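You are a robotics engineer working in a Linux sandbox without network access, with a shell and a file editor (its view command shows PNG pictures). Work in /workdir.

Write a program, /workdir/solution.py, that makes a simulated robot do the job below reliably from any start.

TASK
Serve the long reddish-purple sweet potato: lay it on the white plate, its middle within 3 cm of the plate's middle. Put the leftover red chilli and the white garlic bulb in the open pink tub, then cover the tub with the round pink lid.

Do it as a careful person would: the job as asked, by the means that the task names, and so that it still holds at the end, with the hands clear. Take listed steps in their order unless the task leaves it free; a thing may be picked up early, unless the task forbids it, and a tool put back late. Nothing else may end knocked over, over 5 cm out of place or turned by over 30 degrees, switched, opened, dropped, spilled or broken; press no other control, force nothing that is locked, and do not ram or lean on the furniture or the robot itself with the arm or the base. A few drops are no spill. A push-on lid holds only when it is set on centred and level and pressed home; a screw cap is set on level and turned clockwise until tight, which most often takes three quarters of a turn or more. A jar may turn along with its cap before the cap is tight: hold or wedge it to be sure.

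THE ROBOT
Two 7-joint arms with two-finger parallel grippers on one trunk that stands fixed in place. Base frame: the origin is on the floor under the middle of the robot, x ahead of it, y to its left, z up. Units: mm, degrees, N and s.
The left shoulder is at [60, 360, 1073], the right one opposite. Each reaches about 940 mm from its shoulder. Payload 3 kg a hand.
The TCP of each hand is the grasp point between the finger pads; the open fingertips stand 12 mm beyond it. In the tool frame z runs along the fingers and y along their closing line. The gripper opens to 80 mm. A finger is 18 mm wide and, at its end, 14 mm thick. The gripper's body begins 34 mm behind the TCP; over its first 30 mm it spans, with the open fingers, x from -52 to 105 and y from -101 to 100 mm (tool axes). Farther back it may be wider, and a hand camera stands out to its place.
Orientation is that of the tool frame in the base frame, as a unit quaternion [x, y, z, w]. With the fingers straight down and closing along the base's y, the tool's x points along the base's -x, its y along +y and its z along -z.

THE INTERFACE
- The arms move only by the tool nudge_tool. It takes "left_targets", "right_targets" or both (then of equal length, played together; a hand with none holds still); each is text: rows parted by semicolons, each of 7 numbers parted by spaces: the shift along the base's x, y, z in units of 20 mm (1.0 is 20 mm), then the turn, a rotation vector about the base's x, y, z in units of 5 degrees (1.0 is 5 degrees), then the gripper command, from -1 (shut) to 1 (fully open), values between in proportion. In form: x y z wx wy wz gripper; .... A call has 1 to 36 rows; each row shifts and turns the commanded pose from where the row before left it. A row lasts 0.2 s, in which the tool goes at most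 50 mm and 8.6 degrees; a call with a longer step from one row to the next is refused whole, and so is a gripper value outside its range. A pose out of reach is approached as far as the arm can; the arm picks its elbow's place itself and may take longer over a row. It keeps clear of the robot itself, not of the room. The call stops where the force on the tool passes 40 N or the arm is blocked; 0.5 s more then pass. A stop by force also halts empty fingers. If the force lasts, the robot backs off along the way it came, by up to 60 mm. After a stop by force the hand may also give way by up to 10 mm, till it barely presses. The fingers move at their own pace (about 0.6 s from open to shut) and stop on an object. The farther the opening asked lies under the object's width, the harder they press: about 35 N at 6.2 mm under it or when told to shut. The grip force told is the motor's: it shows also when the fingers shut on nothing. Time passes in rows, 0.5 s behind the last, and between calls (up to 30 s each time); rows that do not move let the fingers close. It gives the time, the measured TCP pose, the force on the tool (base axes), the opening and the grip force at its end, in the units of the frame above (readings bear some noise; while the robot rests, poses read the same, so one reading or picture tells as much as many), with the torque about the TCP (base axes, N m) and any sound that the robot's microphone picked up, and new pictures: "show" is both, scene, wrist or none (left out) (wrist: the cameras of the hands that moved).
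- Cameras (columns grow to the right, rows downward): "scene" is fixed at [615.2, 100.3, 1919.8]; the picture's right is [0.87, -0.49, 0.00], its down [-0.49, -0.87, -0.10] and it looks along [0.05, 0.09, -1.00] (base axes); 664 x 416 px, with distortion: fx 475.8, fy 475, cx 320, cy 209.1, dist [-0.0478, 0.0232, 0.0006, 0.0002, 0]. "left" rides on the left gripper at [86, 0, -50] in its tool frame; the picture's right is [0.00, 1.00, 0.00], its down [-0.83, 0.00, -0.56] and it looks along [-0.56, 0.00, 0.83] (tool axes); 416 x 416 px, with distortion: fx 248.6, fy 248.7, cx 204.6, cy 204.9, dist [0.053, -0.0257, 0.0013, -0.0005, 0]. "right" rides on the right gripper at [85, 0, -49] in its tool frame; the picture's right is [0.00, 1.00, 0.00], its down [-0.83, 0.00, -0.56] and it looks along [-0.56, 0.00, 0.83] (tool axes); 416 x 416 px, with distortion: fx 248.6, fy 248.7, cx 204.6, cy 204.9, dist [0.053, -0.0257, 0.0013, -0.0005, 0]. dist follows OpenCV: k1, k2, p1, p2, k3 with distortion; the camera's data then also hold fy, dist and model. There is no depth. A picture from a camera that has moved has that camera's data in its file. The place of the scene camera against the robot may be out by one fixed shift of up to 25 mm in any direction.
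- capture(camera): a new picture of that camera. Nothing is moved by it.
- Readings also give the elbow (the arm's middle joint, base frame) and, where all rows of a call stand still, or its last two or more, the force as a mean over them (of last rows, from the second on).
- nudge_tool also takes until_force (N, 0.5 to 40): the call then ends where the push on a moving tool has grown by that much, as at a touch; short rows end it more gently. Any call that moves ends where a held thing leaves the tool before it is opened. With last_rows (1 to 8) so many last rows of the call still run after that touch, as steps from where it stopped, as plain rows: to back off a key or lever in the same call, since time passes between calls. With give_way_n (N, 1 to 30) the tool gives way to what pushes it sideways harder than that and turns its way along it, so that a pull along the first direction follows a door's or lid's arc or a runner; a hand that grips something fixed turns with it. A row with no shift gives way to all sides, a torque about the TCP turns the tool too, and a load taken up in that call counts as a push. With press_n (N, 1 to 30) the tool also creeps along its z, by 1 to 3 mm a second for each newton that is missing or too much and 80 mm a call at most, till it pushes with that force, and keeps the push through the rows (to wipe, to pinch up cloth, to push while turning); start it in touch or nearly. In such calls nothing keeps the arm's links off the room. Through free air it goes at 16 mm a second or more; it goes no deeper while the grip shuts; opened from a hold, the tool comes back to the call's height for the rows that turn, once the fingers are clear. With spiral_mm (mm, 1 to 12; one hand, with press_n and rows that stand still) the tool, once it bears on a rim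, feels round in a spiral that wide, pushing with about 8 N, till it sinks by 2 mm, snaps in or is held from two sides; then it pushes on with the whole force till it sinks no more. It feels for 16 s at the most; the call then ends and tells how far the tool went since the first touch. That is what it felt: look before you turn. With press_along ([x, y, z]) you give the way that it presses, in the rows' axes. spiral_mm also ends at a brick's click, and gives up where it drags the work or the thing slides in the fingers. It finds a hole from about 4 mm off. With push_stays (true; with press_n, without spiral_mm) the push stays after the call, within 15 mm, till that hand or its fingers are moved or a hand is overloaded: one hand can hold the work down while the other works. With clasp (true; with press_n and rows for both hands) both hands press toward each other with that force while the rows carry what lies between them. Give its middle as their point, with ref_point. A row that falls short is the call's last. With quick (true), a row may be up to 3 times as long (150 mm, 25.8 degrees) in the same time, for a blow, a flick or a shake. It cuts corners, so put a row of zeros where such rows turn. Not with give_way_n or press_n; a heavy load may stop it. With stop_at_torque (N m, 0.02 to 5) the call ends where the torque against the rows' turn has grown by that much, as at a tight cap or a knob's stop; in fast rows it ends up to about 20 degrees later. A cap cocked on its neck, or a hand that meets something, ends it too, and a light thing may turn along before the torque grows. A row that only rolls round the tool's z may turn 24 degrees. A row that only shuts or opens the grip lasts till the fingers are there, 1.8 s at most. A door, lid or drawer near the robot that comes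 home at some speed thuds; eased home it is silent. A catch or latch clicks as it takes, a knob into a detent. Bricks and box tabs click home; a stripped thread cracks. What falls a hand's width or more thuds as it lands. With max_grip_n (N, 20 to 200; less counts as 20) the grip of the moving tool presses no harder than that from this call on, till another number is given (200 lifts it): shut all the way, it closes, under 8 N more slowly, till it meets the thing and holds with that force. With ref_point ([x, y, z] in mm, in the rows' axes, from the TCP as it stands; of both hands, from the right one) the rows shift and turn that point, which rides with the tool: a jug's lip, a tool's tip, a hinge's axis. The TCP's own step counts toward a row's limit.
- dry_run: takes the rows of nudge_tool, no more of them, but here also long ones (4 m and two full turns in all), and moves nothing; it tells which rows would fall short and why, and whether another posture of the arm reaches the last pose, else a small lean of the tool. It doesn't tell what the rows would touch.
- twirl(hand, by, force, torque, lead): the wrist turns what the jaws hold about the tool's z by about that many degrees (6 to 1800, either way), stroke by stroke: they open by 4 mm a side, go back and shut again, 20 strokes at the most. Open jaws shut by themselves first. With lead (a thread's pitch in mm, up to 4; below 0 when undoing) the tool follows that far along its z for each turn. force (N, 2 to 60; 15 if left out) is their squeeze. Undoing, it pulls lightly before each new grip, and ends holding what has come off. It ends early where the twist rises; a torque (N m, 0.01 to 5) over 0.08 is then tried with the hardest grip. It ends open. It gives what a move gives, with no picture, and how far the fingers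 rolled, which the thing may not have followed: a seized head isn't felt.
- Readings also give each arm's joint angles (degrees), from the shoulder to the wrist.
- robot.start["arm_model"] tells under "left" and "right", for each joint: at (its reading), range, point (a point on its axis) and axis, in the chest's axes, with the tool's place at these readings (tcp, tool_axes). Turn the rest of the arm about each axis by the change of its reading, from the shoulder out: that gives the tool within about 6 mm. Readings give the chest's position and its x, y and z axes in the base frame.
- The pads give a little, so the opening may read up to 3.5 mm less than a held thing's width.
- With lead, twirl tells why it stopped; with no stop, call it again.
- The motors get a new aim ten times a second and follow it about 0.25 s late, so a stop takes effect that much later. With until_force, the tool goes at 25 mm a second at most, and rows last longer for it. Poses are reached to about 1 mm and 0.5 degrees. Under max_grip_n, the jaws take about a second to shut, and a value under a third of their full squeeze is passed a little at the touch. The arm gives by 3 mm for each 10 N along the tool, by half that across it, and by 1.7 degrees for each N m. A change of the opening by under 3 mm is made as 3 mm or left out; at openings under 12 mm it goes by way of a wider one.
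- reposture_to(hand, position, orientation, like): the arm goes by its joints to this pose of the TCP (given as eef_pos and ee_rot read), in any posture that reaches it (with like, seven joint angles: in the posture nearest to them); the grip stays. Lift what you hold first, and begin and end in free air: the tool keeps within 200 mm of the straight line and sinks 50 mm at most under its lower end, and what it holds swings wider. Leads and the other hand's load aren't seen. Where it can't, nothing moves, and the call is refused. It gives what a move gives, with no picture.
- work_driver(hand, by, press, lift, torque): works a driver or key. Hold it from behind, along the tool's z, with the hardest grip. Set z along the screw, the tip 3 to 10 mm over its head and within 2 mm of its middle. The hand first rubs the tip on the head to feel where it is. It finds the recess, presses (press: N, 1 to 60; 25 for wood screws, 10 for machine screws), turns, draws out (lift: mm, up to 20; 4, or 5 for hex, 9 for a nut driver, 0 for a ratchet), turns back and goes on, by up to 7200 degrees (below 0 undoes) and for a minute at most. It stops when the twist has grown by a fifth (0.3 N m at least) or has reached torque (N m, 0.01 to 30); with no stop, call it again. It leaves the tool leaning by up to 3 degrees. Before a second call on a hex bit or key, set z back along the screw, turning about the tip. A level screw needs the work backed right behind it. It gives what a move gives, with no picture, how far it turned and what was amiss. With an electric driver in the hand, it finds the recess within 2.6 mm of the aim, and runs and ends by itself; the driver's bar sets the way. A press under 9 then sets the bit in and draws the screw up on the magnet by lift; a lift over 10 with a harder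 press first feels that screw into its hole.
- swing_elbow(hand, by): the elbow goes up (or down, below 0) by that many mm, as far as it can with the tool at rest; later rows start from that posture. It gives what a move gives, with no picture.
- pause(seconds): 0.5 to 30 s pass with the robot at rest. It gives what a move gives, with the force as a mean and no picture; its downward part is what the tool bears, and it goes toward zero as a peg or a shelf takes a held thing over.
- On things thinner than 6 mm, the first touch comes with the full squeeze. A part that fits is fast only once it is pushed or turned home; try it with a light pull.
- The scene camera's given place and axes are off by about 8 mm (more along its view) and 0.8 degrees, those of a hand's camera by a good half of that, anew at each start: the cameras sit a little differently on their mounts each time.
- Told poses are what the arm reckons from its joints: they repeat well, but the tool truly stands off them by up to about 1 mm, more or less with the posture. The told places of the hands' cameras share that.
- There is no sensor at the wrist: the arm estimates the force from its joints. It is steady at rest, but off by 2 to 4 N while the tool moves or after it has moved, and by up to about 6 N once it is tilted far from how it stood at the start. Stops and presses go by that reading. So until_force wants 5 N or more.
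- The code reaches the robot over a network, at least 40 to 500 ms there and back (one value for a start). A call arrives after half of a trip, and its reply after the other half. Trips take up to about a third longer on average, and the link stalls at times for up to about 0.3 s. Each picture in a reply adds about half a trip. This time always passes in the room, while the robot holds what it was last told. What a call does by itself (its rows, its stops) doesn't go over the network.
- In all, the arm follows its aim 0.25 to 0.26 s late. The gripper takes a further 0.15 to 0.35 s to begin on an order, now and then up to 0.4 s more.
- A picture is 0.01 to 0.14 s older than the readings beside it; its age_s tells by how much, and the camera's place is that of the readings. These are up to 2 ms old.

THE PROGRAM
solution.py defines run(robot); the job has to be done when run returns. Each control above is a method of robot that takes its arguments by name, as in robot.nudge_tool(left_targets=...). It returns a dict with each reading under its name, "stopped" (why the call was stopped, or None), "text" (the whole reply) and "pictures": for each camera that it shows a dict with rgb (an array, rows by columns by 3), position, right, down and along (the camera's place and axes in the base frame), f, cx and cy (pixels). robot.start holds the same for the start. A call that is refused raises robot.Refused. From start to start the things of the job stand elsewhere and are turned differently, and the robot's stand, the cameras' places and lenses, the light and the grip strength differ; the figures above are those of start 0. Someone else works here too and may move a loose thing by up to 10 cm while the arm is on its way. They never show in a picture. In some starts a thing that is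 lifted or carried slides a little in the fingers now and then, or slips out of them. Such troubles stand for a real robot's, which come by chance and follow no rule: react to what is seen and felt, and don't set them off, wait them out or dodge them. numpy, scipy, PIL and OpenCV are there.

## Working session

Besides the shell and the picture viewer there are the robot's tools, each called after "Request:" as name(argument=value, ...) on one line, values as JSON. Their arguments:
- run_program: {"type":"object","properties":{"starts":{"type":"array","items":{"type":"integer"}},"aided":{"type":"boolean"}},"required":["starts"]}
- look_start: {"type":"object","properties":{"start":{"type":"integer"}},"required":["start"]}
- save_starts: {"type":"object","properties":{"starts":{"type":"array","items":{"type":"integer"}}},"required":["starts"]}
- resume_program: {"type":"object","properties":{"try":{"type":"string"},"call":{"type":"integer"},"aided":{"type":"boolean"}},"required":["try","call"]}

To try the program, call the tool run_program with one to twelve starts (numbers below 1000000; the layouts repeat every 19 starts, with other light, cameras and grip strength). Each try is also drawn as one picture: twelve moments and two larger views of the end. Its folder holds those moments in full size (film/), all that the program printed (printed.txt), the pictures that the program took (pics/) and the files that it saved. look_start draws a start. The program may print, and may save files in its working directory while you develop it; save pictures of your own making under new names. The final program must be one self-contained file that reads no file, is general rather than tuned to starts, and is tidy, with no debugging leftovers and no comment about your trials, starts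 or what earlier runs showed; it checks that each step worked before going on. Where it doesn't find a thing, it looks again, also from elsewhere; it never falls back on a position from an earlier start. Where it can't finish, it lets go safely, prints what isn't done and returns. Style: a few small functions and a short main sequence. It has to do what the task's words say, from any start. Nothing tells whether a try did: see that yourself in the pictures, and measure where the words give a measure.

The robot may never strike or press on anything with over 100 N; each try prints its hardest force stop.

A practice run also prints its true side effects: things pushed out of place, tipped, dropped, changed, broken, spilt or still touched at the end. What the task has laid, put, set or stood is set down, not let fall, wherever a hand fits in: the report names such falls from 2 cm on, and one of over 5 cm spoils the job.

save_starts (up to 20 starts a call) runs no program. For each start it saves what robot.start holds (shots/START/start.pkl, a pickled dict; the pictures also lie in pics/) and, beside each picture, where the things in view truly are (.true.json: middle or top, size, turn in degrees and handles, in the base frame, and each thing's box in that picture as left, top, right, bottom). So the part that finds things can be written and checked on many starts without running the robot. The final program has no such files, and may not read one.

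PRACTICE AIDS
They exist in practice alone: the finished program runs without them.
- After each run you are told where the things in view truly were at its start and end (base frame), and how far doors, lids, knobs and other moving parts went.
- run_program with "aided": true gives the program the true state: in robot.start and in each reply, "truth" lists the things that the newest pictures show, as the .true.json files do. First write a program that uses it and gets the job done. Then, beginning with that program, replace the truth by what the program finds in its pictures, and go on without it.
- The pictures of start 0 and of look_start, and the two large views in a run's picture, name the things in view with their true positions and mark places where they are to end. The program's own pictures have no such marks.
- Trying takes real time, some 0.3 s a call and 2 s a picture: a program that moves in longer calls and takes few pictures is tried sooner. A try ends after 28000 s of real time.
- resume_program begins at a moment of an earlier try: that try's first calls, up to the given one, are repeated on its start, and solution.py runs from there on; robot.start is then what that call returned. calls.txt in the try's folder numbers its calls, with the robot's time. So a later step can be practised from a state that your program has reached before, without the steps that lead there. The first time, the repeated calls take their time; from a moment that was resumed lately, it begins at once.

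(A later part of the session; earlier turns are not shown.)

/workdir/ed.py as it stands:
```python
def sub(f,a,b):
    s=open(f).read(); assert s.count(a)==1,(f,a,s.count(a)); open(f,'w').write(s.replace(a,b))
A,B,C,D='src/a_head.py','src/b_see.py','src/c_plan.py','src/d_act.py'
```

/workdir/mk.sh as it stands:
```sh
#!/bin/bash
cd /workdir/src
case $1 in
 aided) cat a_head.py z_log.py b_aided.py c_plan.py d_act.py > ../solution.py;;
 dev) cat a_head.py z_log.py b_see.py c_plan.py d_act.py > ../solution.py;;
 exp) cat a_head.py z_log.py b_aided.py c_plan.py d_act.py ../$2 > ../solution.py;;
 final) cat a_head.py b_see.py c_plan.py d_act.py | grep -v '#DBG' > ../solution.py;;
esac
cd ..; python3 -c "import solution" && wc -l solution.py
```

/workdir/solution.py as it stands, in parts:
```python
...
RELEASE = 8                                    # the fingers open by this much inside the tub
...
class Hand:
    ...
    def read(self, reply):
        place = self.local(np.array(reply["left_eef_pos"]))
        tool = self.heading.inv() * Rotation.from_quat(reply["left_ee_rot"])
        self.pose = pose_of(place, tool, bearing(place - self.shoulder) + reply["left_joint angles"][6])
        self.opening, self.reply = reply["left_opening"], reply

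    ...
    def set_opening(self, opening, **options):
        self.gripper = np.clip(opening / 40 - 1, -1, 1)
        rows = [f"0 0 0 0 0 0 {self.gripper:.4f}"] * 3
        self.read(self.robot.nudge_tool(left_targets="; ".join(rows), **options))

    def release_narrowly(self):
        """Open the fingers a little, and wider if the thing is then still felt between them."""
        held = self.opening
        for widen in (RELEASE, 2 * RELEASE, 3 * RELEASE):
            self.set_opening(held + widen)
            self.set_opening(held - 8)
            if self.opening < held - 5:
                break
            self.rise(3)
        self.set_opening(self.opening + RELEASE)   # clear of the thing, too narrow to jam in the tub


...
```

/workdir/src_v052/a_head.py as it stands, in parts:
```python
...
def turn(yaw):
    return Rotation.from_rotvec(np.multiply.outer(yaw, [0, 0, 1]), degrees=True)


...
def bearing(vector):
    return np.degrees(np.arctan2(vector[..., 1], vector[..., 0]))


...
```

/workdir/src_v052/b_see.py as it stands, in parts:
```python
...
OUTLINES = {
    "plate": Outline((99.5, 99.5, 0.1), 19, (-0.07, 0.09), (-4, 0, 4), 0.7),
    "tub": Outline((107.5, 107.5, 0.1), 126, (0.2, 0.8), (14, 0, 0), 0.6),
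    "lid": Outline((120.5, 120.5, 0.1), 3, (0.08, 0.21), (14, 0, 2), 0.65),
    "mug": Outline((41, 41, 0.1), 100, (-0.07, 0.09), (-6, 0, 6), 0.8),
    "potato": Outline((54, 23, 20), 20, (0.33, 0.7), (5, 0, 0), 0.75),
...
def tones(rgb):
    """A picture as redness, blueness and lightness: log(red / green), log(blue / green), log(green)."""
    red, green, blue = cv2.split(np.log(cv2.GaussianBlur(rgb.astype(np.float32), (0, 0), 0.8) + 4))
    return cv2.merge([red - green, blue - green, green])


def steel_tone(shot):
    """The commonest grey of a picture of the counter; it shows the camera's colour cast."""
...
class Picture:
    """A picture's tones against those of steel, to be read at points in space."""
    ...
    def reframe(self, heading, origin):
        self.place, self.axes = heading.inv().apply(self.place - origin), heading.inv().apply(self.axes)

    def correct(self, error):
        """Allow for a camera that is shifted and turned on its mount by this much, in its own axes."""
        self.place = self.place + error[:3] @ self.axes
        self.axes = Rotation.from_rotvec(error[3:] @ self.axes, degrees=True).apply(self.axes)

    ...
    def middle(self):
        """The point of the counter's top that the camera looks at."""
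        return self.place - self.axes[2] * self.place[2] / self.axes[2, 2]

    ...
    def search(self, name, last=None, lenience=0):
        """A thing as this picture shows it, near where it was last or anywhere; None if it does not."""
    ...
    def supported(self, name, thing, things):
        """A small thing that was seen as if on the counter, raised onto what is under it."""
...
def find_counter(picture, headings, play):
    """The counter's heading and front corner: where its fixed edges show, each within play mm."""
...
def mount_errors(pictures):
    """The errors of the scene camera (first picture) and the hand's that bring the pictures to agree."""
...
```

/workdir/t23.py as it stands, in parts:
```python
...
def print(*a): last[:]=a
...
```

Request:
run_program(starts=[152,148])

```text
start 152: the program ran to its end; ended at 353 s after 145 calls; force stops 0; side effects: chilli was let fall 4 cm into its place; picture: runs/055_start152/film.png
truly, at the start (base frame, mm): sweet potato middle [593.0, 380.0, 880.0], turned 1.0 degrees; plate middle [651.0, 63.0, 871.0], turned -97.0 degrees; chilli middle [578.0, 252.0, 867.0], turned 104.0 degrees; washing tub middle [880.0, 55.0, 923.0], turned -90.0 degrees; garlic middle [780.0, 385.0, 882.0], turned 17.0 degrees; tub lid middle [960.0, 265.0, 882.0], turned -90.0 degrees; sieve middle [926.0, 375.0, 1182.0], turned -90.0 degrees; mug middle [750.0, 263.0, 910.0], turned 60.0 degrees
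truly, at the end (base frame, mm): sweet potato middle [650.0, 63.0, 884.0], turned 13.0 degrees; plate middle [651.0, 63.0, 871.0], turned -97.0 degrees; washing tub middle [855.0, 73.0, 923.0], turned -92.0 degrees; tub lid middle [856.0, 73.0, 1008.0], turned -95.0 degrees; mug middle [750.0, 263.0, 910.0], turned 60.0 degrees; chopping board middle [925.0, -91.0, 1090.0], turned 180.0 degrees
truly, parts that move: right sink door turns from 0 (shut) to 95 (open) degrees: 0 at the start, 0 to 0 on the way, 0 at the end; corner cupboard door turns from 0 (shut) to 95 (open) degrees: 0 at the start, 0 to 0 on the way, 0 at the end
REL chilli z 61 short -1.3 low 9 mean 31
REL garlic z 58 short -0.6 low 32 mean 32

start 148: the program ran to its end; ended at 263 s after 117 calls; force stops 0; side effects: chilli was let fall 4 cm into its place; picture: runs/055_start148/film.png
truly, at the start (base frame, mm): sweet potato middle [187.0, 756.0, 880.0], turned 46.0 degrees; plate middle [410.0, 523.0, 871.0], turned -45.0 degrees; chilli middle [186.0, 659.0, 867.0], turned 51.0 degrees; washing tub middle [583.0, 661.0, 923.0], turned -45.0 degrees; garlic middle [298.0, 868.0, 882.0], turned 46.0 degrees; tub lid middle [491.0, 866.0, 882.0], turned -45.0 degrees; fridge freezer door middle [832.0, 29.0, 1265.0], turned to 0.0 degrees (shut 0.0, open 112.0); sieve middle [390.0, 920.0, 1182.0], turned -45.0 degrees
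truly, at the end (base frame, mm): sweet potato middle [410.0, 524.0, 884.0], turned 60.0 degrees; plate middle [410.0, 523.0, 871.0], turned -45.0 degrees; washing tub middle [580.0, 667.0, 923.0], turned -46.0 degrees; tub lid middle [580.0, 666.0, 1008.0], turned -81.0 degrees; mug middle [344.0, 717.0, 910.0], turned 105.0 degrees; chopping board middle [718.0, 590.0, 1090.0], turned -135.0 degrees; sieve middle [390.0, 920.0, 1182.0], turned -45.0 degrees
truly, parts that move: fridge freezer door turns from 0 (shut) to 112 (open) degrees: 0 at the start, 0 to 0 on the way, 0 at the end; right sink door turns from 0 (shut) to 95 (open) degrees: 0 at the start, 0 to 0 on the way, 0 at the end; corner cupboard door turns from 0 (shut) to 95 (open) degrees: 0 at the start, 0 to 0 on the way, 0 at the end
REL chilli z 62 short -0.1 low 10 mean 33
REL garlic z 54 short -0.7 low 29 mean 29
```

```bash
cd /workdir && ls runs | tail -5 && diff -r src src_v052; python3 - <<'EOF'
exec(open('ed.py').read())
sub(D, """        self.set_opening(self.opening + RELEASE)       # clear of it, yet too narrow to jam in the tub
""", """        self.set_opening(self.opening + RELEASE)   # clear of the thing, too narrow to jam in the tub
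""")
EOF
./mk.sh final && grep -c DBG solution.py; awk 'length>108' solution.py | wc -l; python3 -m pyflakes solution.py 2>&1 | head; grep -n "open(\|pickle\|truth" solution.py; cp solution.py final_v056.py; rm -rf src_v056; cp -r src src_v056; diff final_v052.py solution.py
```

```text
052_start167
053_start152
054_start152
055_start148
055_start152
diff -r src/d_act.py src_v052/d_act.py
117c117
<         self.set_opening(self.opening + RELEASE)       # clear of it, yet too narrow to jam in the tub
---
>         self.set_opening(held + RELEASE)       # the feeling may have pinched it where it lies
1053 solution.py
0
0
python3.13: No module named pyflakes
797c797
<         self.set_opening(held + RELEASE)       # the feeling may have pinched it where it lies
---
>         self.set_opening(self.opening + RELEASE)   # clear of the thing, too narrow to jam in the tub
```

```bash
cd /workdir && for r in 055_start152 055_start148; do echo == $r; cat runs/$r/printed.txt; grep -n -A7 " REL" runs/$r/log.txt | cut -c1-200; done
```

```text
== 055_start152
REL chilli z 61 short -1.3 low 9 mean 31
REL garlic z 58 short -0.6 low 32 mean 32
118: REL
119-170.4 grip [348.  147.7  60.9  26.8 -19.7  90.6] err [0. 0. 0. 0. 0. 0.] F [-1.4, -0.2, 4.9] q [ 27.  66. -15.  48.  33.  37.  94.] op 20.8 
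120-172.3 grip [347.8 147.7  60.8  26.6 -19.9  90.7] err [0. 0. 0. 0. 0. 0.] F [-0.7, -1.0, 2.5] q [ 27.  66. -14.  49.  33.  37.  94.] op 5.5 
121-174.1 grip [347.9 147.7  60.7  27.  -19.8  90.6] err [0. 0. 0. 0. 0. 0.] F [-0.2, -0.9, 2.0] q [ 27.  66. -15.  49.  33.  36.  94.] op 13.7 
122-177.6 move [348.6 149.4 196.7  26.3 -19.8  90.9] err [-0.2  1.  -0.6 -0.4  0.   0.2] F [0.8, -2.5, 0.4] q [ 26.  60. -17.  40.  29.  52. 100.] op 13.7 
123- ROUTE [[230.0, 198.0, 255.0, 33.0, -8.0, -189.0]]
124-180.4 move [319.3 160.8 211.9  27.8 -16.7  20.7] err [ 0.4 -0.6  0.5 -0.2  0.1 -0.3] F [0.5, -2.4, 0.1] q [26. 45. -9. 62. 18. 42. 32.] op 13.7 
125-181.5 swing [319.3 161.2 212.   27.8 -16.6  21. ] err [ 0.4 -0.2  0.6 -0.2  0.2  0. ] F [0.2, -2.6, 0.6] q [26. 45. -9. 62. 18. 42. 32.] op 13.7 
--
163: REL
164-253.1 grip [357.  166.   57.5  29.8 -14.1  87.5] err [0. 0. 0. 0. 0. 0.] F [-0.7, -2.1, 0.9] q [ 27.  66. -16.  49.  26.  34.  95.] op 57.4 
165-254.9 grip [357.1 166.1  57.7  29.4 -14.   87.6] err [0. 0. 0. 0. 0. 0.] F [-0.5, -2.6, 0.4] q [ 27.  67. -16.  48.  26.  35.  96.] op 42.0 
166-256.4 grip [357.1 166.1  57.7  29.5 -13.9  87.6] err [0. 0. 0. 0. 0. 0.] F [-0.5, -2.4, 0.3] q [ 27.  67. -16.  48.  26.  35.  95.] op 49.9 
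167-259.9 move [357.  167.1 190.5  29.  -14.   87.7] err [-0.5  0.5 -2.6 -0.3 -0.1  0.1] F [0.3, -0.7, -0.4] q [ 26.  60. -18.  41.  23.  49.  99.] op 49.9 
168- ROUTE [[235.0, 197.0, 257.0, 32.0, -7.0, -188.0]]
169-262.7 move [326.  173.3 208.5  29.8 -12.1  18.6] err [-0.5 -1.4  1.4 -0.   0.2 -0.1] F [-0.4, -1.6, 0.2] q [26. 46. -9. 62. 11. 40. 33.] op 49.9 
170-263.8 swing [326.1 173.6 208.   29.7 -12.1  18.8] err [-0.4 -1.1  0.9 -0.1  0.2  0.1] F [-0.4, -1.6, 0.1] q [25. 46. -9. 62. 11. 40. 34.] op 49.9 
== 055_start148
REL chilli z 62 short -0.1 low 10 mean 33
REL garlic z 54 short -0.7 low 29 mean 29
93: REL
94-133.4 grip [ 377.7  180.3   62.2   28.6   16.4 -203.4] err [0. 0. 0. 0. 0. 0.] F [1.3, -1.4, 1.4] q [ -22.   21.  -10.  120.  -53.   23. -143.] op 22.4 
95-136.1 grip [ 378.1  180.5   61.8   28.6   16.4 -203.4] err [0. 0. 0. 0. 0. 0.] F [0.8, 0.3, 1.6] q [ -22.   21.  -10.  120.  -53.   23. -143.] op 5.5 
96-137.7 grip [ 378.   180.7   61.9   28.6   16.4 -203.4] err [0. 0. 0. 0. 0. 0.] F [0.8, 0.4, 1.5] q [ -22.   21.  -10.  120.  -53.   23. -143.] op 13.5 
97-141.1 move [ 378.1  180.   195.6   28.5   16.3 -203.4] err [-0.4 -0.5 -1.2 -0.1 -0.3  0.1] F [1.2, -1.1, 0.9] q [ -24.    8.   -6.  118.  -39.   36. -160.] op 13.5 
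98- ROUTE [[253.0, 177.0, 248.0, 35.0, -5.0, -183.0]]
99-142.9 move [ 252.6  177.8  248.8   34.8   -5.4 -182.6] err [-0.6  0.6  0.7  0.1  0.1  0.1] F [0.3, -0.5, -1.8] q [ -22.  -20.   -9.  147.  -19.   18. -153.] op 13.5 
100-143.8 swing [ 253.1  177.6  248.6   34.7   -5.3 -182.6] err [-0.1  0.4  0.5  0.   0.1  0.1] F [0.7, 0.9, -2.7] q [ -22.  -20.   -9.  147.  -19.   19. -153.] op 13.5 
--
124: REL
125-186.7 grip [ 371.3  194.    53.2   27.6   15.3 -230.3] err [0. 0. 0. 0. 0. 0.] F [1.1, -0.6, 0.3] q [ -10.   22.  -25.  123.  -43.   17. -177.] op 57.8 
126-188.9 grip [ 372.   194.5   53.1   27.5   15.3 -230.1] err [0. 0. 0. 0. 0. 0.] F [0.9, -1.3, 2.2] q [ -10.   22.  -25.  123.  -43.   17. -178.] op 40.9 
127-190.5 grip [ 372.   194.6   53.2   27.6   15.2 -230.1] err [0. 0. 0. 0. 0. 0.] F [1.3, -1.2, 0.6] q [ -10.   22.  -25.  123.  -43.   17. -178.] op 48.8 
128-193.9 move [ 370.7  193.6  188.6   27.4   14.7 -230.6] err [-0.7 -0.5 -1.   0.1 -0.2 -0.2] F [0.6, -0.1, 0.2] q [ -12.    7.  -20.  121.  -34.   33. -191.] op 48.8 
129- ROUTE [[250.0, 181.0, 252.0, 35.0, -6.0, -185.0]]
130-196.2 move [ 249.9  180.6  251.7   34.9   -5.9 -185.1] err [-0.4 -0.5  0.2  0.1 -0.1  0.1] F [0.9, 0.9, -1.0] q [ -13.  -21.  -18.  147.  -25.   20. -151.] op 48.8 
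131-197.1 swing [ 250.7  181.6  251.6   34.7   -6.  -185.3] err [ 0.5  0.5  0.1 -0.1 -0.2 -0.1] F [1.9, 0.8, -0.8] q [ -13.  -21.  -18.  147.  -25.   20. -151.] op 48.8 
```

Request:
run_program(starts=[171,172,173,174,175,176,177,178,179,180])

```text
start 171: the program ran to its end; ended at 362 s after 158 calls; force stops 0; side effects: veg was dropped, not set down; chilli was let fall 17 cm into its place; garlic was let fall 3 cm into its place; picture: runs/056_start171/film.png
truly, at the start (base frame, mm): sweet potato middle [593.0, 379.0, 880.0], turned 1.0 degrees; plate middle [651.0, 63.0, 871.0], turned -97.0 degrees; chilli middle [579.0, 252.0, 867.0], turned 104.0 degrees; washing tub middle [880.0, 55.0, 923.0], turned -90.0 degrees; garlic middle [780.0, 385.0, 882.0], turned 17.0 degrees; tub lid middle [960.0, 265.0, 882.0], turned -90.0 degrees
truly, at the end (base frame, mm): sweet potato middle [651.0, 64.0, 884.0], turned 12.0 degrees; plate middle [651.0, 63.0, 871.0], turned -97.0 degrees; washing tub middle [853.0, 73.0, 923.0], turned -91.0 degrees; tub lid middle [854.0, 74.0, 1008.0], turned -95.0 degrees; mug middle [750.0, 263.0, 910.0], turned 60.0 degrees; chopping board middle [925.0, -91.0, 1090.0], turned 180.0 degrees; sieve middle [927.0, 375.0, 1182.0], turned -90.0 degrees
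truly, parts that move: right sink door turns from 0 (shut) to 95 (open) degrees: 0 at the start, 0 to 0 on the way, 0 at the end; corner cupboard door turns from 0 (shut) to 95 (open) degrees: 0 at the start, 0 to 0 on the way, 0 at the end
Trying again: the fingers did not close on the chilli.
Trying again: the hand does not get down into the tub.
Trying again: the hand did not get where it was to go (stopped in row 11 (left hand): the held thing left the tool; the commanded pose is now the measured one).

start 172: the program ran to its end; ended at 351 s after 141 calls; force stops 0; side effects: chilli was let fall 3 cm into its place; picture: runs/056_start172/film.png
truly, at the start (base frame, mm): sweet potato middle [636.0, 386.0, 880.0], turned 1.0 degrees; plate middle [660.0, 80.0, 871.0], turned -90.0 degrees; chilli middle [589.0, 257.0, 867.0], turned 62.0 degrees; washing tub middle [880.0, 55.0, 923.0], turned -90.0 degrees; garlic middle [783.0, 396.0, 882.0], turned -133.0 degrees; tub lid middle [960.0, 265.0, 882.0], turned -90.0 degrees; sieve middle [927.0, 375.0, 1182.0], turned -90.0 degrees; mug middle [750.0, 263.0, 910.0], turned 60.0 degrees
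truly, at the end (base frame, mm): sweet potato middle [660.0, 80.0, 884.0], turned 17.0 degrees; plate middle [660.0, 80.0, 871.0], turned -90.0 degrees; washing tub middle [853.0, 68.0, 923.0], turned -96.0 degrees; tub lid middle [854.0, 68.0, 1008.0], turned -96.0 degrees; mug middle [750.0, 263.0, 910.0], turned 60.0 degrees; chopping board middle [925.0, -91.0, 1090.0], turned 180.0 degrees; sieve middle [927.0, 375.0, 1182.0], turned -90.0 degrees
truly, parts that move: right sink door turns from 0 (shut) to 95 (open) degrees: 0 at the start, 0 to 0 on the way, 0 at the end; corner cupboard door turns from 0 (shut) to 95 (open) degrees: 0 at the start, 0 to 0 on the way, 0 at the end

start 173: the program ran to its end; ended at 314 s after 130 calls; force stops 0; side effects: none; picture: runs/056_start173/film.png
truly, at the start (base frame, mm): sweet potato middle [685.0, 402.0, 880.0], turned 1.0 degrees; plate middle [660.0, 80.0, 871.0], turned -90.0 degrees; chilli middle [593.0, 244.0, 867.0], turned 5.0 degrees; washing tub middle [880.0, 55.0, 923.0], turned -90.0 degrees; garlic middle [824.0, 403.0, 882.0], turned 1.0 degrees; tub lid middle [960.0, 265.0, 882.0], turned -90.0 degrees
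truly, at the end (base frame, mm): sweet potato middle [660.0, 79.0, 884.0], turned 17.0 degrees; plate middle [660.0, 80.0, 871.0], turned -90.0 degrees; washing tub middle [857.0, 68.0, 923.0], turned -92.0 degrees; tub lid middle [858.0, 68.0, 1008.0], turned -96.0 degrees; mug middle [750.0, 263.0, 910.0], turned 60.0 degrees; chopping board middle [925.0, -91.0, 1090.0], turned 180.0 degrees; sieve middle [926.0, 375.0, 1182.0], turned -90.0 degrees
truly, parts that move: right sink door turns from 0 (shut) to 95 (open) degrees: 0 at the start, 0 to 0 on the way, 0 at the end; corner cupboard door turns from 0 (shut) to 95 (open) degrees: 0 at the start, 0 to 0 on the way, 0 at the end

start 174: the program ran to its end; ended at 339 s after 146 calls; force stops 0; side effects: chilli was let fall 3 cm into its place; picture: runs/056_start174/film.png
truly, at the start (base frame, mm): sweet potato middle [642.0, 401.0, 880.0], turned 1.0 degrees; plate middle [639.0, 69.0, 871.0], turned 96.0 degrees; chilli middle [609.0, 280.0, 867.0], turned 104.0 degrees; washing tub middle [880.0, 55.0, 923.0], turned -90.0 degrees; garlic middle [824.0, 403.0, 882.0], turned 1.0 degrees; tub lid middle [960.0, 265.0, 882.0], turned -90.0 degrees; sieve middle [926.0, 375.0, 1182.0], turned -90.0 degrees
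truly, at the end (base frame, mm): sweet potato middle [639.0, 72.0, 884.0], turned 2.0 degrees; plate middle [639.0, 69.0, 871.0], turned 96.0 degrees; washing tub middle [858.0, 72.0, 923.0], turned -89.0 degrees; tub lid middle [858.0, 73.0, 1008.0], turned -95.0 degrees; mug middle [750.0, 263.0, 910.0], turned 60.0 degrees; chopping board middle [925.0, -91.0, 1090.0], turned -180.0 degrees
truly, parts that move: right sink door turns from 0 (shut) to 95 (open) degrees: 0 at the start, 0 to 0 on the way, 0 at the end; corner cupboard door turns from 0 (shut) to 95 (open) degrees: 0 at the start, 0 to 0 on the way, 0 at the end

start 175: the program ran to its end; ended at 255 s after 122 calls; force stops 0; side effects: none; picture: runs/056_start175/film.png
truly, at the start (base frame, mm): sweet potato middle [585.0, 374.0, 880.0], turned 1.0 degrees; plate middle [560.0, 80.0, 871.0], turned -90.0 degrees; chilli middle [502.0, 288.0, 867.0], turned -90.0 degrees; washing tub middle [780.0, 55.0, 923.0], turned -90.0 degrees; garlic middle [724.0, 403.0, 882.0], turned 1.0 degrees; tub lid middle [860.0, 265.0, 882.0], turned -90.0 degrees; sieve middle [826.0, 375.0, 1182.0], turned -90.0 degrees
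truly, at the end (base frame, mm): sweet potato middle [558.0, 80.0, 884.0], turned 5.0 degrees; plate middle [560.0, 80.0, 871.0], turned -90.0 degrees; washing tub middle [777.0, 59.0, 923.0], turned -92.0 degrees; tub lid middle [776.0, 60.0, 1008.0], turned -114.0 degrees; mug middle [650.0, 263.0, 910.0], turned 60.0 degrees; fridge freezer door middle [508.0, -568.0, 1265.0], turned to 0.0 degrees (shut 0.0, open 112.0); chopping board middle [825.0, -91.0, 1090.0], turned 180.0 degrees; sieve middle [826.0, 375.0, 1182.0], turned -90.0 degrees
truly, parts that move: fridge freezer door turns from 0 (shut) to 112 (open) degrees: 0 at the start, 0 to 0 on the way, 0 at the end; right sink door turns from 0 (shut) to 95 (open) degrees: 0 at the start, 0 to 0 on the way, 0 at the end; corner cupboard door turns from 0 (shut) to 95 (open) degrees: 0 at the start, 0 to 0 on the way, 0 at the end

start 176: the program ran to its end; ended at 303 s after 136 calls; force stops 0; side effects: none; picture: runs/056_start176/film.png
truly, at the start (base frame, mm): sweet potato middle [617.0, 403.0, 880.0], turned 1.0 degrees; plate middle [610.0, 80.0, 871.0], turned -90.0 degrees; chilli middle [573.0, 319.0, 867.0], turned -44.0 degrees; washing tub middle [830.0, 55.0, 923.0], turned -90.0 degrees; garlic middle [774.0, 403.0, 882.0], turned 1.0 degrees; tub lid middle [910.0, 265.0, 882.0], turned -90.0 degrees; sieve middle [876.0, 375.0, 1182.0], turned -90.0 degrees; mug middle [700.0, 263.0, 910.0], turned 60.0 degrees
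truly, at the end (base frame, mm): sweet potato middle [608.0, 80.0, 884.0], turned 18.0 degrees; plate middle [610.0, 80.0, 871.0], turned -90.0 degrees; washing tub middle [837.0, 58.0, 923.0], turned -91.0 degrees; tub lid middle [838.0, 59.0, 1008.0], turned -114.0 degrees; mug middle [700.0, 263.0, 910.0], turned 60.0 degrees; chopping board middle [875.0, -91.0, 1090.0], turned 180.0 degrees; fridge freezer door middle [558.0, -568.0, 1265.0], turned to 0.0 degrees (shut 0.0, open 112.0); sieve middle [876.0, 375.0, 1182.0], turned -90.0 degrees
truly, parts that move: right sink door turns from 0 (shut) to 95 (open) degrees: 0 at the start, 0 to 0 on the way, 0 at the end; corner cupboard door turns from 0 (shut) to 95 (open) degrees: 0 at the start, 0 to 0 on the way, 0 at the end; fridge freezer door turns from 0 (shut) to 112 (open) degrees: 0 at the start, 0 to 0 on the way, 0 at the end

start 177: the program ran to its end; ended at 285 s after 131 calls; force stops 0; side effects: garlic was let fall 3 cm into its place; picture: runs/056_start177/film.png
truly, at the start (base frame, mm): sweet potato middle [552.0, 497.0, 880.0], turned 1.0 degrees; plate middle [560.0, 180.0, 871.0], turned -90.0 degrees; chilli middle [482.0, 438.0, 867.0], turned -177.0 degrees; washing tub middle [780.0, 155.0, 923.0], turned -90.0 degrees; garlic middle [693.0, 477.0, 882.0], turned -177.0 degrees; tub lid middle [860.0, 365.0, 882.0], turned -90.0 degrees; sieve middle [826.0, 475.0, 1182.0], turned -90.0 degrees
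truly, at the end (base frame, mm): sweet potato middle [559.0, 178.0, 884.0], turned 16.0 degrees; plate middle [560.0, 180.0, 871.0], turned -90.0 degrees; washing tub middle [782.0, 155.0, 923.0], turned -90.0 degrees; tub lid middle [782.0, 155.0, 1008.0], turned -114.0 degrees; mug middle [650.0, 363.0, 910.0], turned 60.0 degrees; fridge freezer door middle [508.0, -468.0, 1265.0], turned to 0.0 degrees (shut 0.0, open 112.0); chopping board middle [825.0, 9.0, 1090.0], turned 180.0 degrees; sieve middle [826.0, 475.0, 1182.0], turned -90.0 degrees
truly, parts that move: fridge freezer door turns from 0 (shut) to 112 (open) degrees: 0 at the start, 0 to 0 on the way, 0 at the end; right sink door turns from 0 (shut) to 95 (open) degrees: 0 at the start, 0 to 0 on the way, 0 at the end; corner cupboard door turns from 0 (shut) to 95 (open) degrees: 0 at the start, 0 to 0 on the way, 0 at the end

start 178: the program ran to its end; ended at 369 s after 134 calls; force stops 0; side effects: chilli was let fall 2 cm into its place; picture: runs/056_start178/film.png
truly, at the start (base frame, mm): sweet potato middle [704.0, 385.0, 880.0], turned 1.0 degrees; plate middle [660.0, 80.0, 871.0], turned -90.0 degrees; chilli middle [621.0, 251.0, 867.0], turned -99.0 degrees; washing tub middle [880.0, 55.0, 923.0], turned -90.0 degrees; garlic middle [825.0, 403.0, 882.0], turned 1.0 degrees; tub lid middle [960.0, 265.0, 882.0], turned -90.0 degrees
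truly, at the end (base frame, mm): sweet potato middle [660.0, 79.0, 884.0], turned 8.0 degrees; plate middle [660.0, 80.0, 871.0], turned -90.0 degrees; washing tub middle [857.0, 65.0, 923.0], turned -94.0 degrees; tub lid middle [859.0, 65.0, 1008.0], turned -102.0 degrees; mug middle [750.0, 263.0, 910.0], turned 60.0 degrees; chopping board middle [925.0, -91.0, 1090.0], turned 180.0 degrees; sieve middle [927.0, 375.0, 1182.0], turned -90.0 degrees
truly, parts that move: right sink door turns from 0 (shut) to 95 (open) degrees: 0 at the start, 0 to 0 on the way, 0 at the end; corner cupboard door turns from 0 (shut) to 95 (open) degrees: 0 at the start, 0 to 0 on the way, 0 at the end

start 179: the program ran to its end; ended at 303 s after 139 calls; force stops 0; side effects: chilli was let fall 2 cm into its place; garlic was let fall 3 cm into its place; picture: runs/056_start179/film.png
truly, at the start (base frame, mm): sweet potato middle [178.0, 743.0, 880.0], turned 46.0 degrees; plate middle [375.0, 488.0, 871.0], turned -45.0 degrees; chilli middle [190.0, 626.0, 867.0], turned -27.0 degrees; washing tub middle [548.0, 626.0, 923.0], turned -45.0 degrees; garlic middle [263.0, 833.0, 882.0], turned 46.0 degrees; tub lid middle [456.0, 831.0, 882.0], turned -45.0 degrees; sieve middle [355.0, 885.0, 1182.0], turned -45.0 degrees; fridge freezer door middle [796.0, -7.0, 1265.0], turned to 0.0 degrees (shut 0.0, open 112.0); mug middle [309.0, 681.0, 910.0], turned 105.0 degrees
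truly, at the end (base frame, mm): sweet potato middle [375.0, 491.0, 884.0], turned -8.0 degrees; plate middle [375.0, 488.0, 871.0], turned -45.0 degrees; chilli middle [539.0, 651.0, 871.0], turned -159.0 degrees; washing tub middle [546.0, 626.0, 923.0], turned -45.0 degrees; garlic middle [515.0, 678.0, 886.0], turned -19.0 degrees; tub lid middle [456.0, 831.0, 882.0], turned -45.0 degrees; sieve middle [355.0, 885.0, 1182.0], turned -45.0 degrees; mug middle [309.0, 681.0, 910.0], turned 105.0 degrees; chopping board middle [683.0, 554.0, 1090.0], turned -135.0 degrees; kitchen roll middle [718.0, 835.0, 1110.0], turned -45.0 degrees; dish soap bottle middle [493.0, 1098.0, 1087.0], turned -45.0 degrees; soy sauce bottle middle [829.0, 758.0, 1125.0], turned -80.0 degrees
truly, parts that move: fridge freezer door turns from 0 (shut) to 112 (open) degrees: 0 at the start, 0 to 0 on the way, 0 at the end; right sink door turns from 0 (shut) to 95 (open) degrees: 0 at the start, 0 to 0 on the way, 0 at the end; corner cupboard door turns from 0 (shut) to 95 (open) degrees: 0 at the start, 0 to 0 on the way, 0 at the end
Trying again: the fingers did not close on the chilli.
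Trying again: no clear pose in reach to slide the lid.
Trying again: no clear pose in reach to slide the lid.
Trying again: no clear pose in reach to slide the lid.
Trying again: no clear pose in reach to slide the lid.
Trying again: no clear pose in reach to slide the lid.
Trying again: no clear pose in reach to slide the lid.
Stopped because the lid would not go to the tub. Not done: lid to tub.

start 180: the program ran to its end; ended at 420 s after 184 calls; force stops 0; side effects: chilli was let fall 3 cm into its place; picture: runs/056_start180/film.png
truly, at the start (base frame, mm): sweet potato middle [667.0, 403.0, 880.0], turned 1.0 degrees; plate middle [660.0, 80.0, 871.0], turned -90.0 degrees; chilli middle [583.0, 314.0, 867.0], turned 127.0 degrees; washing tub middle [880.0, 55.0, 923.0], turned -90.0 degrees; garlic middle [780.0, 384.0, 882.0], turned -163.0 degrees; tub lid middle [960.0, 265.0, 882.0], turned -90.0 degrees
truly, at the end (base frame, mm): sweet potato middle [659.0, 79.0, 884.0], turned 15.0 degrees; plate middle [660.0, 80.0, 871.0], turned -90.0 degrees; washing tub middle [859.0, 73.0, 923.0], turned -92.0 degrees; tub lid middle [860.0, 71.0, 1008.0], turned -99.0 degrees; mug middle [750.0, 264.0, 910.0], turned 60.0 degrees; chopping board middle [925.0, -91.0, 1090.0], turned -180.0 degrees; sieve middle [926.0, 375.0, 1182.0], turned -90.0 degrees
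truly, parts that move: right sink door turns from 0 (shut) to 95 (open) degrees: 0 at the start, 0 to 0 on the way, 0 at the end; corner cupboard door turns from 0 (shut) to 95 (open) degrees: 0 at the start, 0 to 0 on the way, 0 at the end; dish soap pump slides from 0 (shut) to 13 (open) mm: -0 at the start, -0 to -0 on the way, -0 at the end
Trying again: the fingers did not close on the chilli.
Trying again: something is in the way of the fingers at the lid.
```

```bash
cd /workdir && cmp solution.py final_v056.py && for s in 171 179 180; do echo == $s; ls runs/056_start$s/pics/*.png | xargs -n1 basename | tr '\n' ' '; echo; done; sed -n 50,115p runs/056_start171/calls.txt | awk '{printf "%s:%s:%s  ", $1,$2,substr($4,1,5)}'; cat rp.py; cat mont.py
```

```text
== 171
000_left.png 000_right.png 000_scene.png 001_scene.png 004_scene.png 007_left.png 013_left.png 019_left.png 023_left.png 028_left.png 037_left.png 048_left.png 053_left.png 064_left.png 072_left.png 085_left.png 092_left.png 105_left.png 121_left.png 128_left.png 142_left.png 161_left.png 166_left.png 185_left.png 188_left.png 
== 179
000_left.png 000_right.png 000_scene.png 001_scene.png 004_scene.png 008_left.png 014_left.png 020_left.png 023_left.png 034_left.png 045_left.png 059_left.png 067_left.png 080_left.png 088_left.png 101_left.png 113_left.png 118_left.png 128_left.png 141_left.png 145_left.png 150_left.png 154_left.png 158_left.png 163_left.png 167_left.png 
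== 180
000_left.png 000_right.png 000_scene.png 001_scene.png 004_scene.png 007_left.png 013_left.png 019_left.png 023_left.png 028_left.png 037_left.png 048_left.png 053_left.png 064_left.png 072_left.png 085_left.png 092_left.png 105_left.png 129_left.png 136_left.png 148_left.png 166_left.png 175_left.png 190_left.png 194_left.png 213_left.png 217_left.png 
50:111.3:swing  51:113.5:nudge  52:113.6:captu  53:118.5:nudge  54:120.9:nudge  55:121.8:swing  56:124.0:nudge  57:124.9:swing  58:125.0:captu  59:125.9:nudge  60:130.9:nudge  61:134.1:nudge  62:135.7:nudge  63:137.7:nudge  64:140.1:nudge  65:141.0:swing  66:143.4:nudge  67:144.2:swing  68:146.2:nudge  69:146.3:captu  70:151.1:nudge  71:153.5:nudge  72:154.3:swing  73:156.8:nudge  74:157.7:swing  75:157.8:captu  76:158.7:nudge  77:163.5:nudge  78:166.5:nudge  79:167.7:nudge  80:174.3:nudge  81:175.2:swing  82:177.6:nudge  83:178.5:swing  84:180.8:nudge  85:181.7:swing  86:181.7:captu  87:182.6:nudge  88:189.6:nudge  89:191.4:nudge  90:194.6:nudge  91:199.6:nudge  92:202.3:nudge  93:203.2:swing  94:206.0:nudge  95:206.9:swing  96:209.5:nudge  97:210.8:swing  98:212.7:nudge  99:212.8:captu  100:216.5:nudge  101:220.7:nudge  102:221.6:swing  103:223.5:nudge  104:224.4:swing  105:224.5:captu  106:225.4:nudge  107:230.4:nudge  108:233.1:nudge  109:234.4:nudge  110:241.1:nudge  111:242.0:swing  112:244.2:nudge  113:245.1:swing  114:247.5:nudge  115:248.6:swing  exec(open('/workdir/vt.py').read())
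def replay(r):
    "pictures of an unaided run, in its final frame"
    R=pickle.load(open(f'/workdir/runs/{r}/record2.pkl','rb'));fs=[f for f in sorted(glob.glob(f'/workdir/runs/{r}/pics/*.png')) if '/000_' not in f];greys={};out=[];k=0
    for cam,pos,op,pose in R['pics']:
        while not(fs[k].endswith(cam+'.png') and np.abs(np.array(json.load(open(fs[k][:-4]+'.json'))['position'])-pos).max()<0.06): k+=1
        s=loadpic(fs[k]);P=Picture(s,greys.setdefault(cam,steel_tone(s)));P.file=fs[k];k+=1
        P.reframe(turn(R['heading']),R['corner']);P.correct(R['errors'][cam]);P.cam,P.pose,P.opening=cam,pose,op
        if cam=='left':
            gap=max(op/2-4,0);(l,t),(rr,_)=P.pixels(pose[:3]+rotation(pose).apply([[13,-gap,12],[13,gap,12]])).astype(int)
            if len(out)>4: P.tones[t:,:l]=P.tones[t:,rr:]=np.nan
            else: P.tones[296:,:110]=P.tones[296:,300:]=np.nan
        out.append(P)
    return out
import re
exec(open('/workdir/src/c_plan.py').read())
def state(r,t):
    "planner with the things as known at time t; and the logged poses"
    i=int(r.split('start')[1]);s=start(i%19);R2=pickle.load(open(f'runs/{r}/record2.pkl','rb'))
    P=Planner(turn(R2['heading']).inv().apply(np.add(s["chest position"], s["arm_model"]["left"]["point"][0])-R2['corner']));poses=[]
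    now=0
    for l in open(f'runs/{r}/log.txt'):
        m=re.match(r'([\d.]+) (\w+) \[([^\]]*)\].* q \[([^\]]*)\] op ([\d.]+)',l)
        if m: now=float(m[1]);poses.append((now,np.array(m[3].split(),float),float(m[5]),np.array(m[4].split(),float)))
        m=re.match(r'   (\w+) \[([^\]]*)\] (\S+)',l)
        if m and now<=t: P.things[m[1]]=Thing(np.array(m[2].split(),float),float(m[3]))
    return P,poses
def load_of(P,name,g,op):
    th=P.things.pop(name);b=thing_balls(name,th);b[:,:3]=rotation(g).inv().apply(b[:,:3]-g[:3]);return Load(name,th,g,op,b)
import sys,glob,os
from PIL import Image, ImageDraw
def mont(files,out,cols=3,scale=1.0):
    ims=[Image.open(f).convert('RGB') for f in files]
    ims=[im.resize((int(im.width*scale),int(im.height*scale)),Image.LANCZOS) for im in ims]
    w=max(i.width for i in ims);h=max(i.height for i in ims)
    W=Image.new('RGB',(w*cols,h*((len(ims)+cols-1)//cols)))
    for k,(f,im) in enumerate(zip(files,ims)):
        ImageDraw.Draw(im).text((4,4),os.path.basename(f),fill=(255,255,0));W.paste(im,(w*(k%cols),h*(k//cols)))
    W.save(out)
if __name__=='__main__': mont(sys.argv[4:],sys.argv[1],int(sys.argv[2]),float(sys.argv[3]))
```

View /workdir/runs/056_start179/film.png

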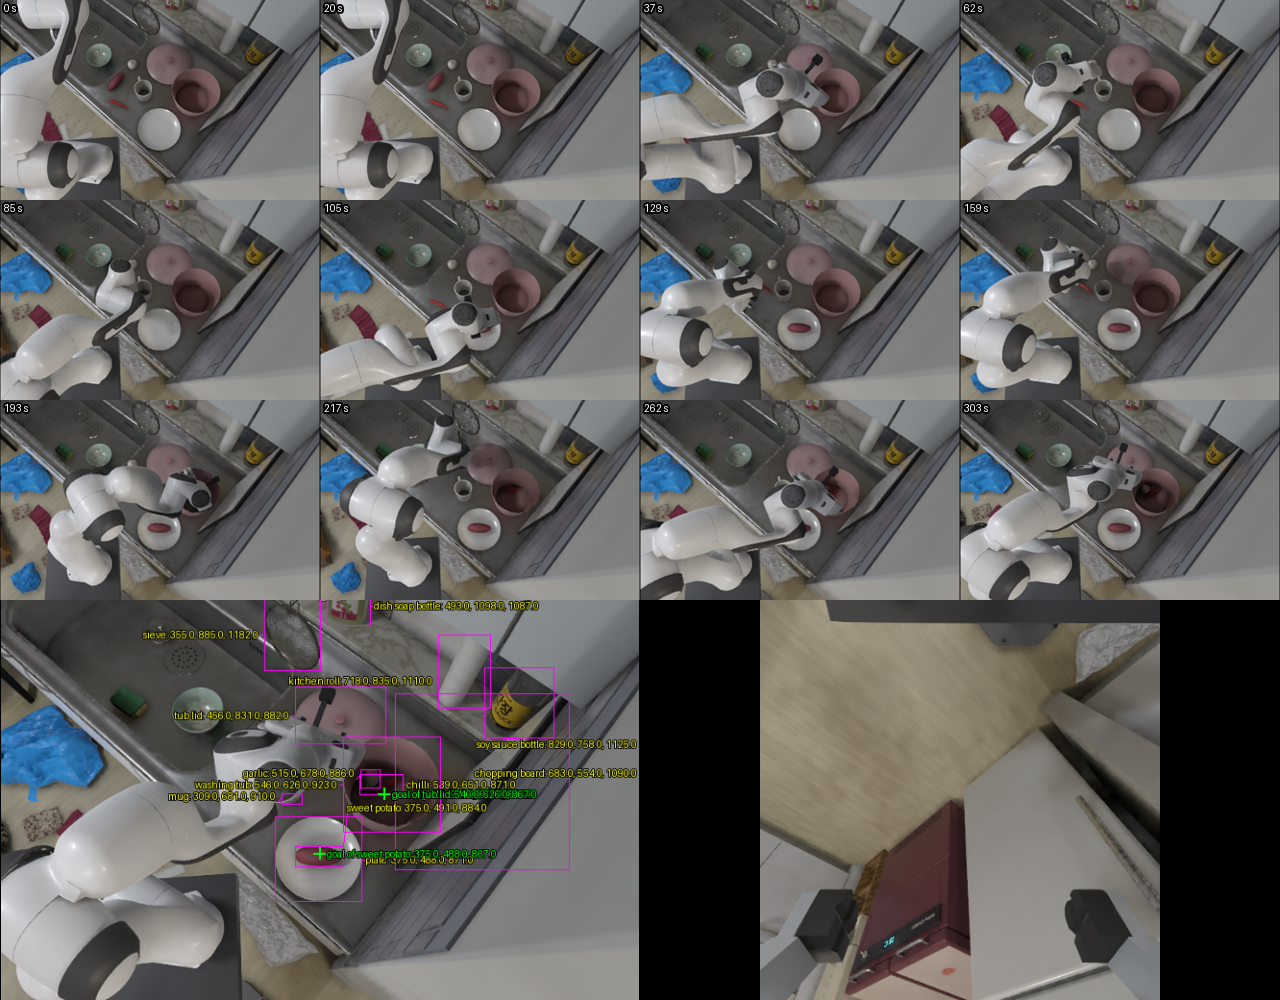

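```bash
cd /workdir && cat vt.py | head -30; cat runs/056_start179/pics/141_left.json; cat > off.py <<'EOF'
"offline replay of perception for a run of the final build"
import glob,json,pickle,sys,numpy as np
from PIL import Image
exec(open('/workdir/src/a_head.py').read());exec(open('/workdir/src/b_see.py').read());exec(open('/workdir/src/c_plan.py').read())
np.set_printoptions(precision=1,suppress=True,linewidth=200)
def loadpic(f):
    s=json.load(open(f[:-4]+'.json'));s['rgb']=np.array(Image.open(f).convert('RGB'));return s
def survey(r):
    fs=[f for f in sorted(glob.glob(f'/workdir/runs/{r}/pics/*.png')) if '/000_' not in f]
    greys={};H=[turn(0),np.array([0,0,860.])];err={'scene':np.zeros(6),'left':np.zeros(6)}
    def pic(f):
        cam='scene' if 'scene' in f else 'left';s=loadpic(f);P=Picture(s,greys.setdefault(cam,steel_tone(s)));P.reframe(*H);P.correct(err[cam]);P.file=f.split('/')[-1];return P
    def align(ps,hs,play):
        h,o=find_counter(ps[0],hs,play)
        for p in ps:p.reframe(h,o)
        H[:]=[H[0]*h,H[1]+H[0].apply(o)]
    first=pic(fs[0]);align([first],bearing(first.middle())+np.arange(-55,35,.5),6)
    ps=[pic(f) for f in fs[1:6]]
    for p in ps[1:]: p.tones[296:,:110]=p.tones[296:,300:]=np.nan
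    err['scene'],err['left']=mount_errors(ps)
    for n,p in enumerate(ps):p.correct(err['left' if n else 'scene'])
    align(ps,np.arange(-3,3,.2),0)
    return H,err,ps+[pic(f) for f in fs[6:]]
if __name__=='__main__':
    H,err,ps=survey(sys.argv[1]);print(H[0].as_rotvec(degrees=True),H[1],err)
    things={}
    for k,p in enumerate(ps):
        out=[]
        for n in OUTLINES:
            t=p.search(n,things.get(n) if k>4 else None)
            if t: things[n]=p.supported(n,t,things);out.append(f'{n}{np.round(things[n].place).astype(int).tolist()}{things[n].yaw:.0f}')
        print(p.file,*out)
EOF
python3 off.py 056_start179
```

```text
import sys,time
from lib import *
exec(open('/workdir/src/a_head.py').read()+open('/workdir/src/b_see.py').read())
np.set_printoptions(precision=1,suppress=True,linewidth=200)
NAMES={'sweet potato':'potato','chilli':'chilli','garlic':'garlic','plate':'plate','washing tub':'tub','tub lid':'lid','mug':'mug'}
RUNS=sorted(r.split('/')[-2] for r in glob.glob('/workdir/runs/01[158]_*/record.pkl'))
def frame(r):
    R,t=room(int(r.split('start')[1])%19);return Rot.from_matrix(R),t+R@[543,-104,860]
def true_things(T,fr):
    out={}
    for t in T:
        n=NAMES.get(t['name'])
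        if n and 'centre' in t:
            p=fr[0].inv().apply(np.array(t['centre'])-fr[1]);p[2]-=t['size'][2]/2
            if p[2]<2.5:p[2]=0
            y=t.get('yaw',0)-fr[0].as_rotvec(degrees=True)[2]
            if n=='mug':p-=turn(y).apply([19.5,0,0])
            out[n]=Thing(p,y)
    return out
def pictures(r):
    fr=frame(r);R=records(r)[1:];grey=steel_tone(loadpic(R[0][0]));out=[]
    for f,c,T,x in R:
        P=Picture(loadpic(f),grey);P.reframe(*fr);P.file=f;P.truth=true_things(T,fr);P.held,P.opening,P.pose=x[:3]
        cx=int(P.lens[0,2]);w=max(int(1.28*P.opening)-8,0);P.tones[268:,:cx-w]=np.nan;P.tones[268:,cx+w:]=np.nan;P.tones[400:]=np.nan
        out.append(P)
    return out
MOUNTS=pickle.load(open('mounts.pkl','rb'))
def true_pictures(r):
    out=pictures(r);m=MOUNTS[r]
    for P in out: P.correct(m)
{"position": [502.2, 606.8, 1201.9], "right": [0.6579, -0.7519, 0.0416], "down": [-0.7523, -0.6587, -0.0083], "along": [0.0336, -0.0258, -0.9991], "f": 248.6, "cx": 204.6, "cy": 204.9, "fy": 248.7, "dist": [0.053, -0.0257, 0.0013, -0.0005, 0], "model": "radial", "age_s": 0.039}[ 0.   0.  44.8] [453.5 241.5 860. ] {'scene': array([ 6. , -2.2, -1.5,  0.2,  0.1, -0. ]), 'left': array([-2.4,  0.7, -1.4,  0.2,  0.1, -0.1])}
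004_scene.png plate[118, 230, 0]0 tub[339, 204, 0]0 lid[416, 416, 0]0 mug[197, 397, 0]60 potato[157, 547, 0]5 chilli[83, 462, 0]107 garlic[281, 550, 0]0
008_left.png plate[118, 230, 0]0 lid[417, 416, 0]0 mug[198, 397, 0]63 potato[157, 547, 0]5 chilli[82, 461, 0]108
014_left.png plate[118, 230, 0]0 lid[417, 416, 0]0 mug[198, 397, 0]63 potato[158, 547, 0]5 chilli[82, 462, 0]106
020_left.png plate[119, 229, 0]0 tub[339, 204, 0]0 lid[416, 416, 0]0
023_left.png plate[118, 230, 0]0 lid[415, 415, 0]0 mug[197, 397, 0]60 potato[158, 548, 0]5 chilli[83, 461, 0]108
034_left.png potato[155, 549, 0]3 chilli[81, 470, 0]110
045_left.png
059_left.png plate[118, 229, 0]0 chilli[82, 462, 0]108
067_left.png chilli[82, 466, 0]108
080_left.png mug[197, 398, 0]60 chilli[165, 500, 0]94
088_left.png chilli[167, 503, 0]94
101_left.png lid[417, 418, 0]0
113_left.png tub[338, 207, 0]0 lid[416, 415, 0]-0
118_left.png garlic[283, 552, 0]0
128_left.png
141_left.png tub[337, 206, 0]0 lid[415, 414, 0]-0
145_left.png lid[417, 416, 0]0
150_left.png lid[417, 416, 0]0
154_left.png lid[417, 416, 0]0
158_left.png lid[417, 416, 0]0
163_left.png lid[417, 416, 0]-0
167_left.png lid[417, 416, 0]-0
```

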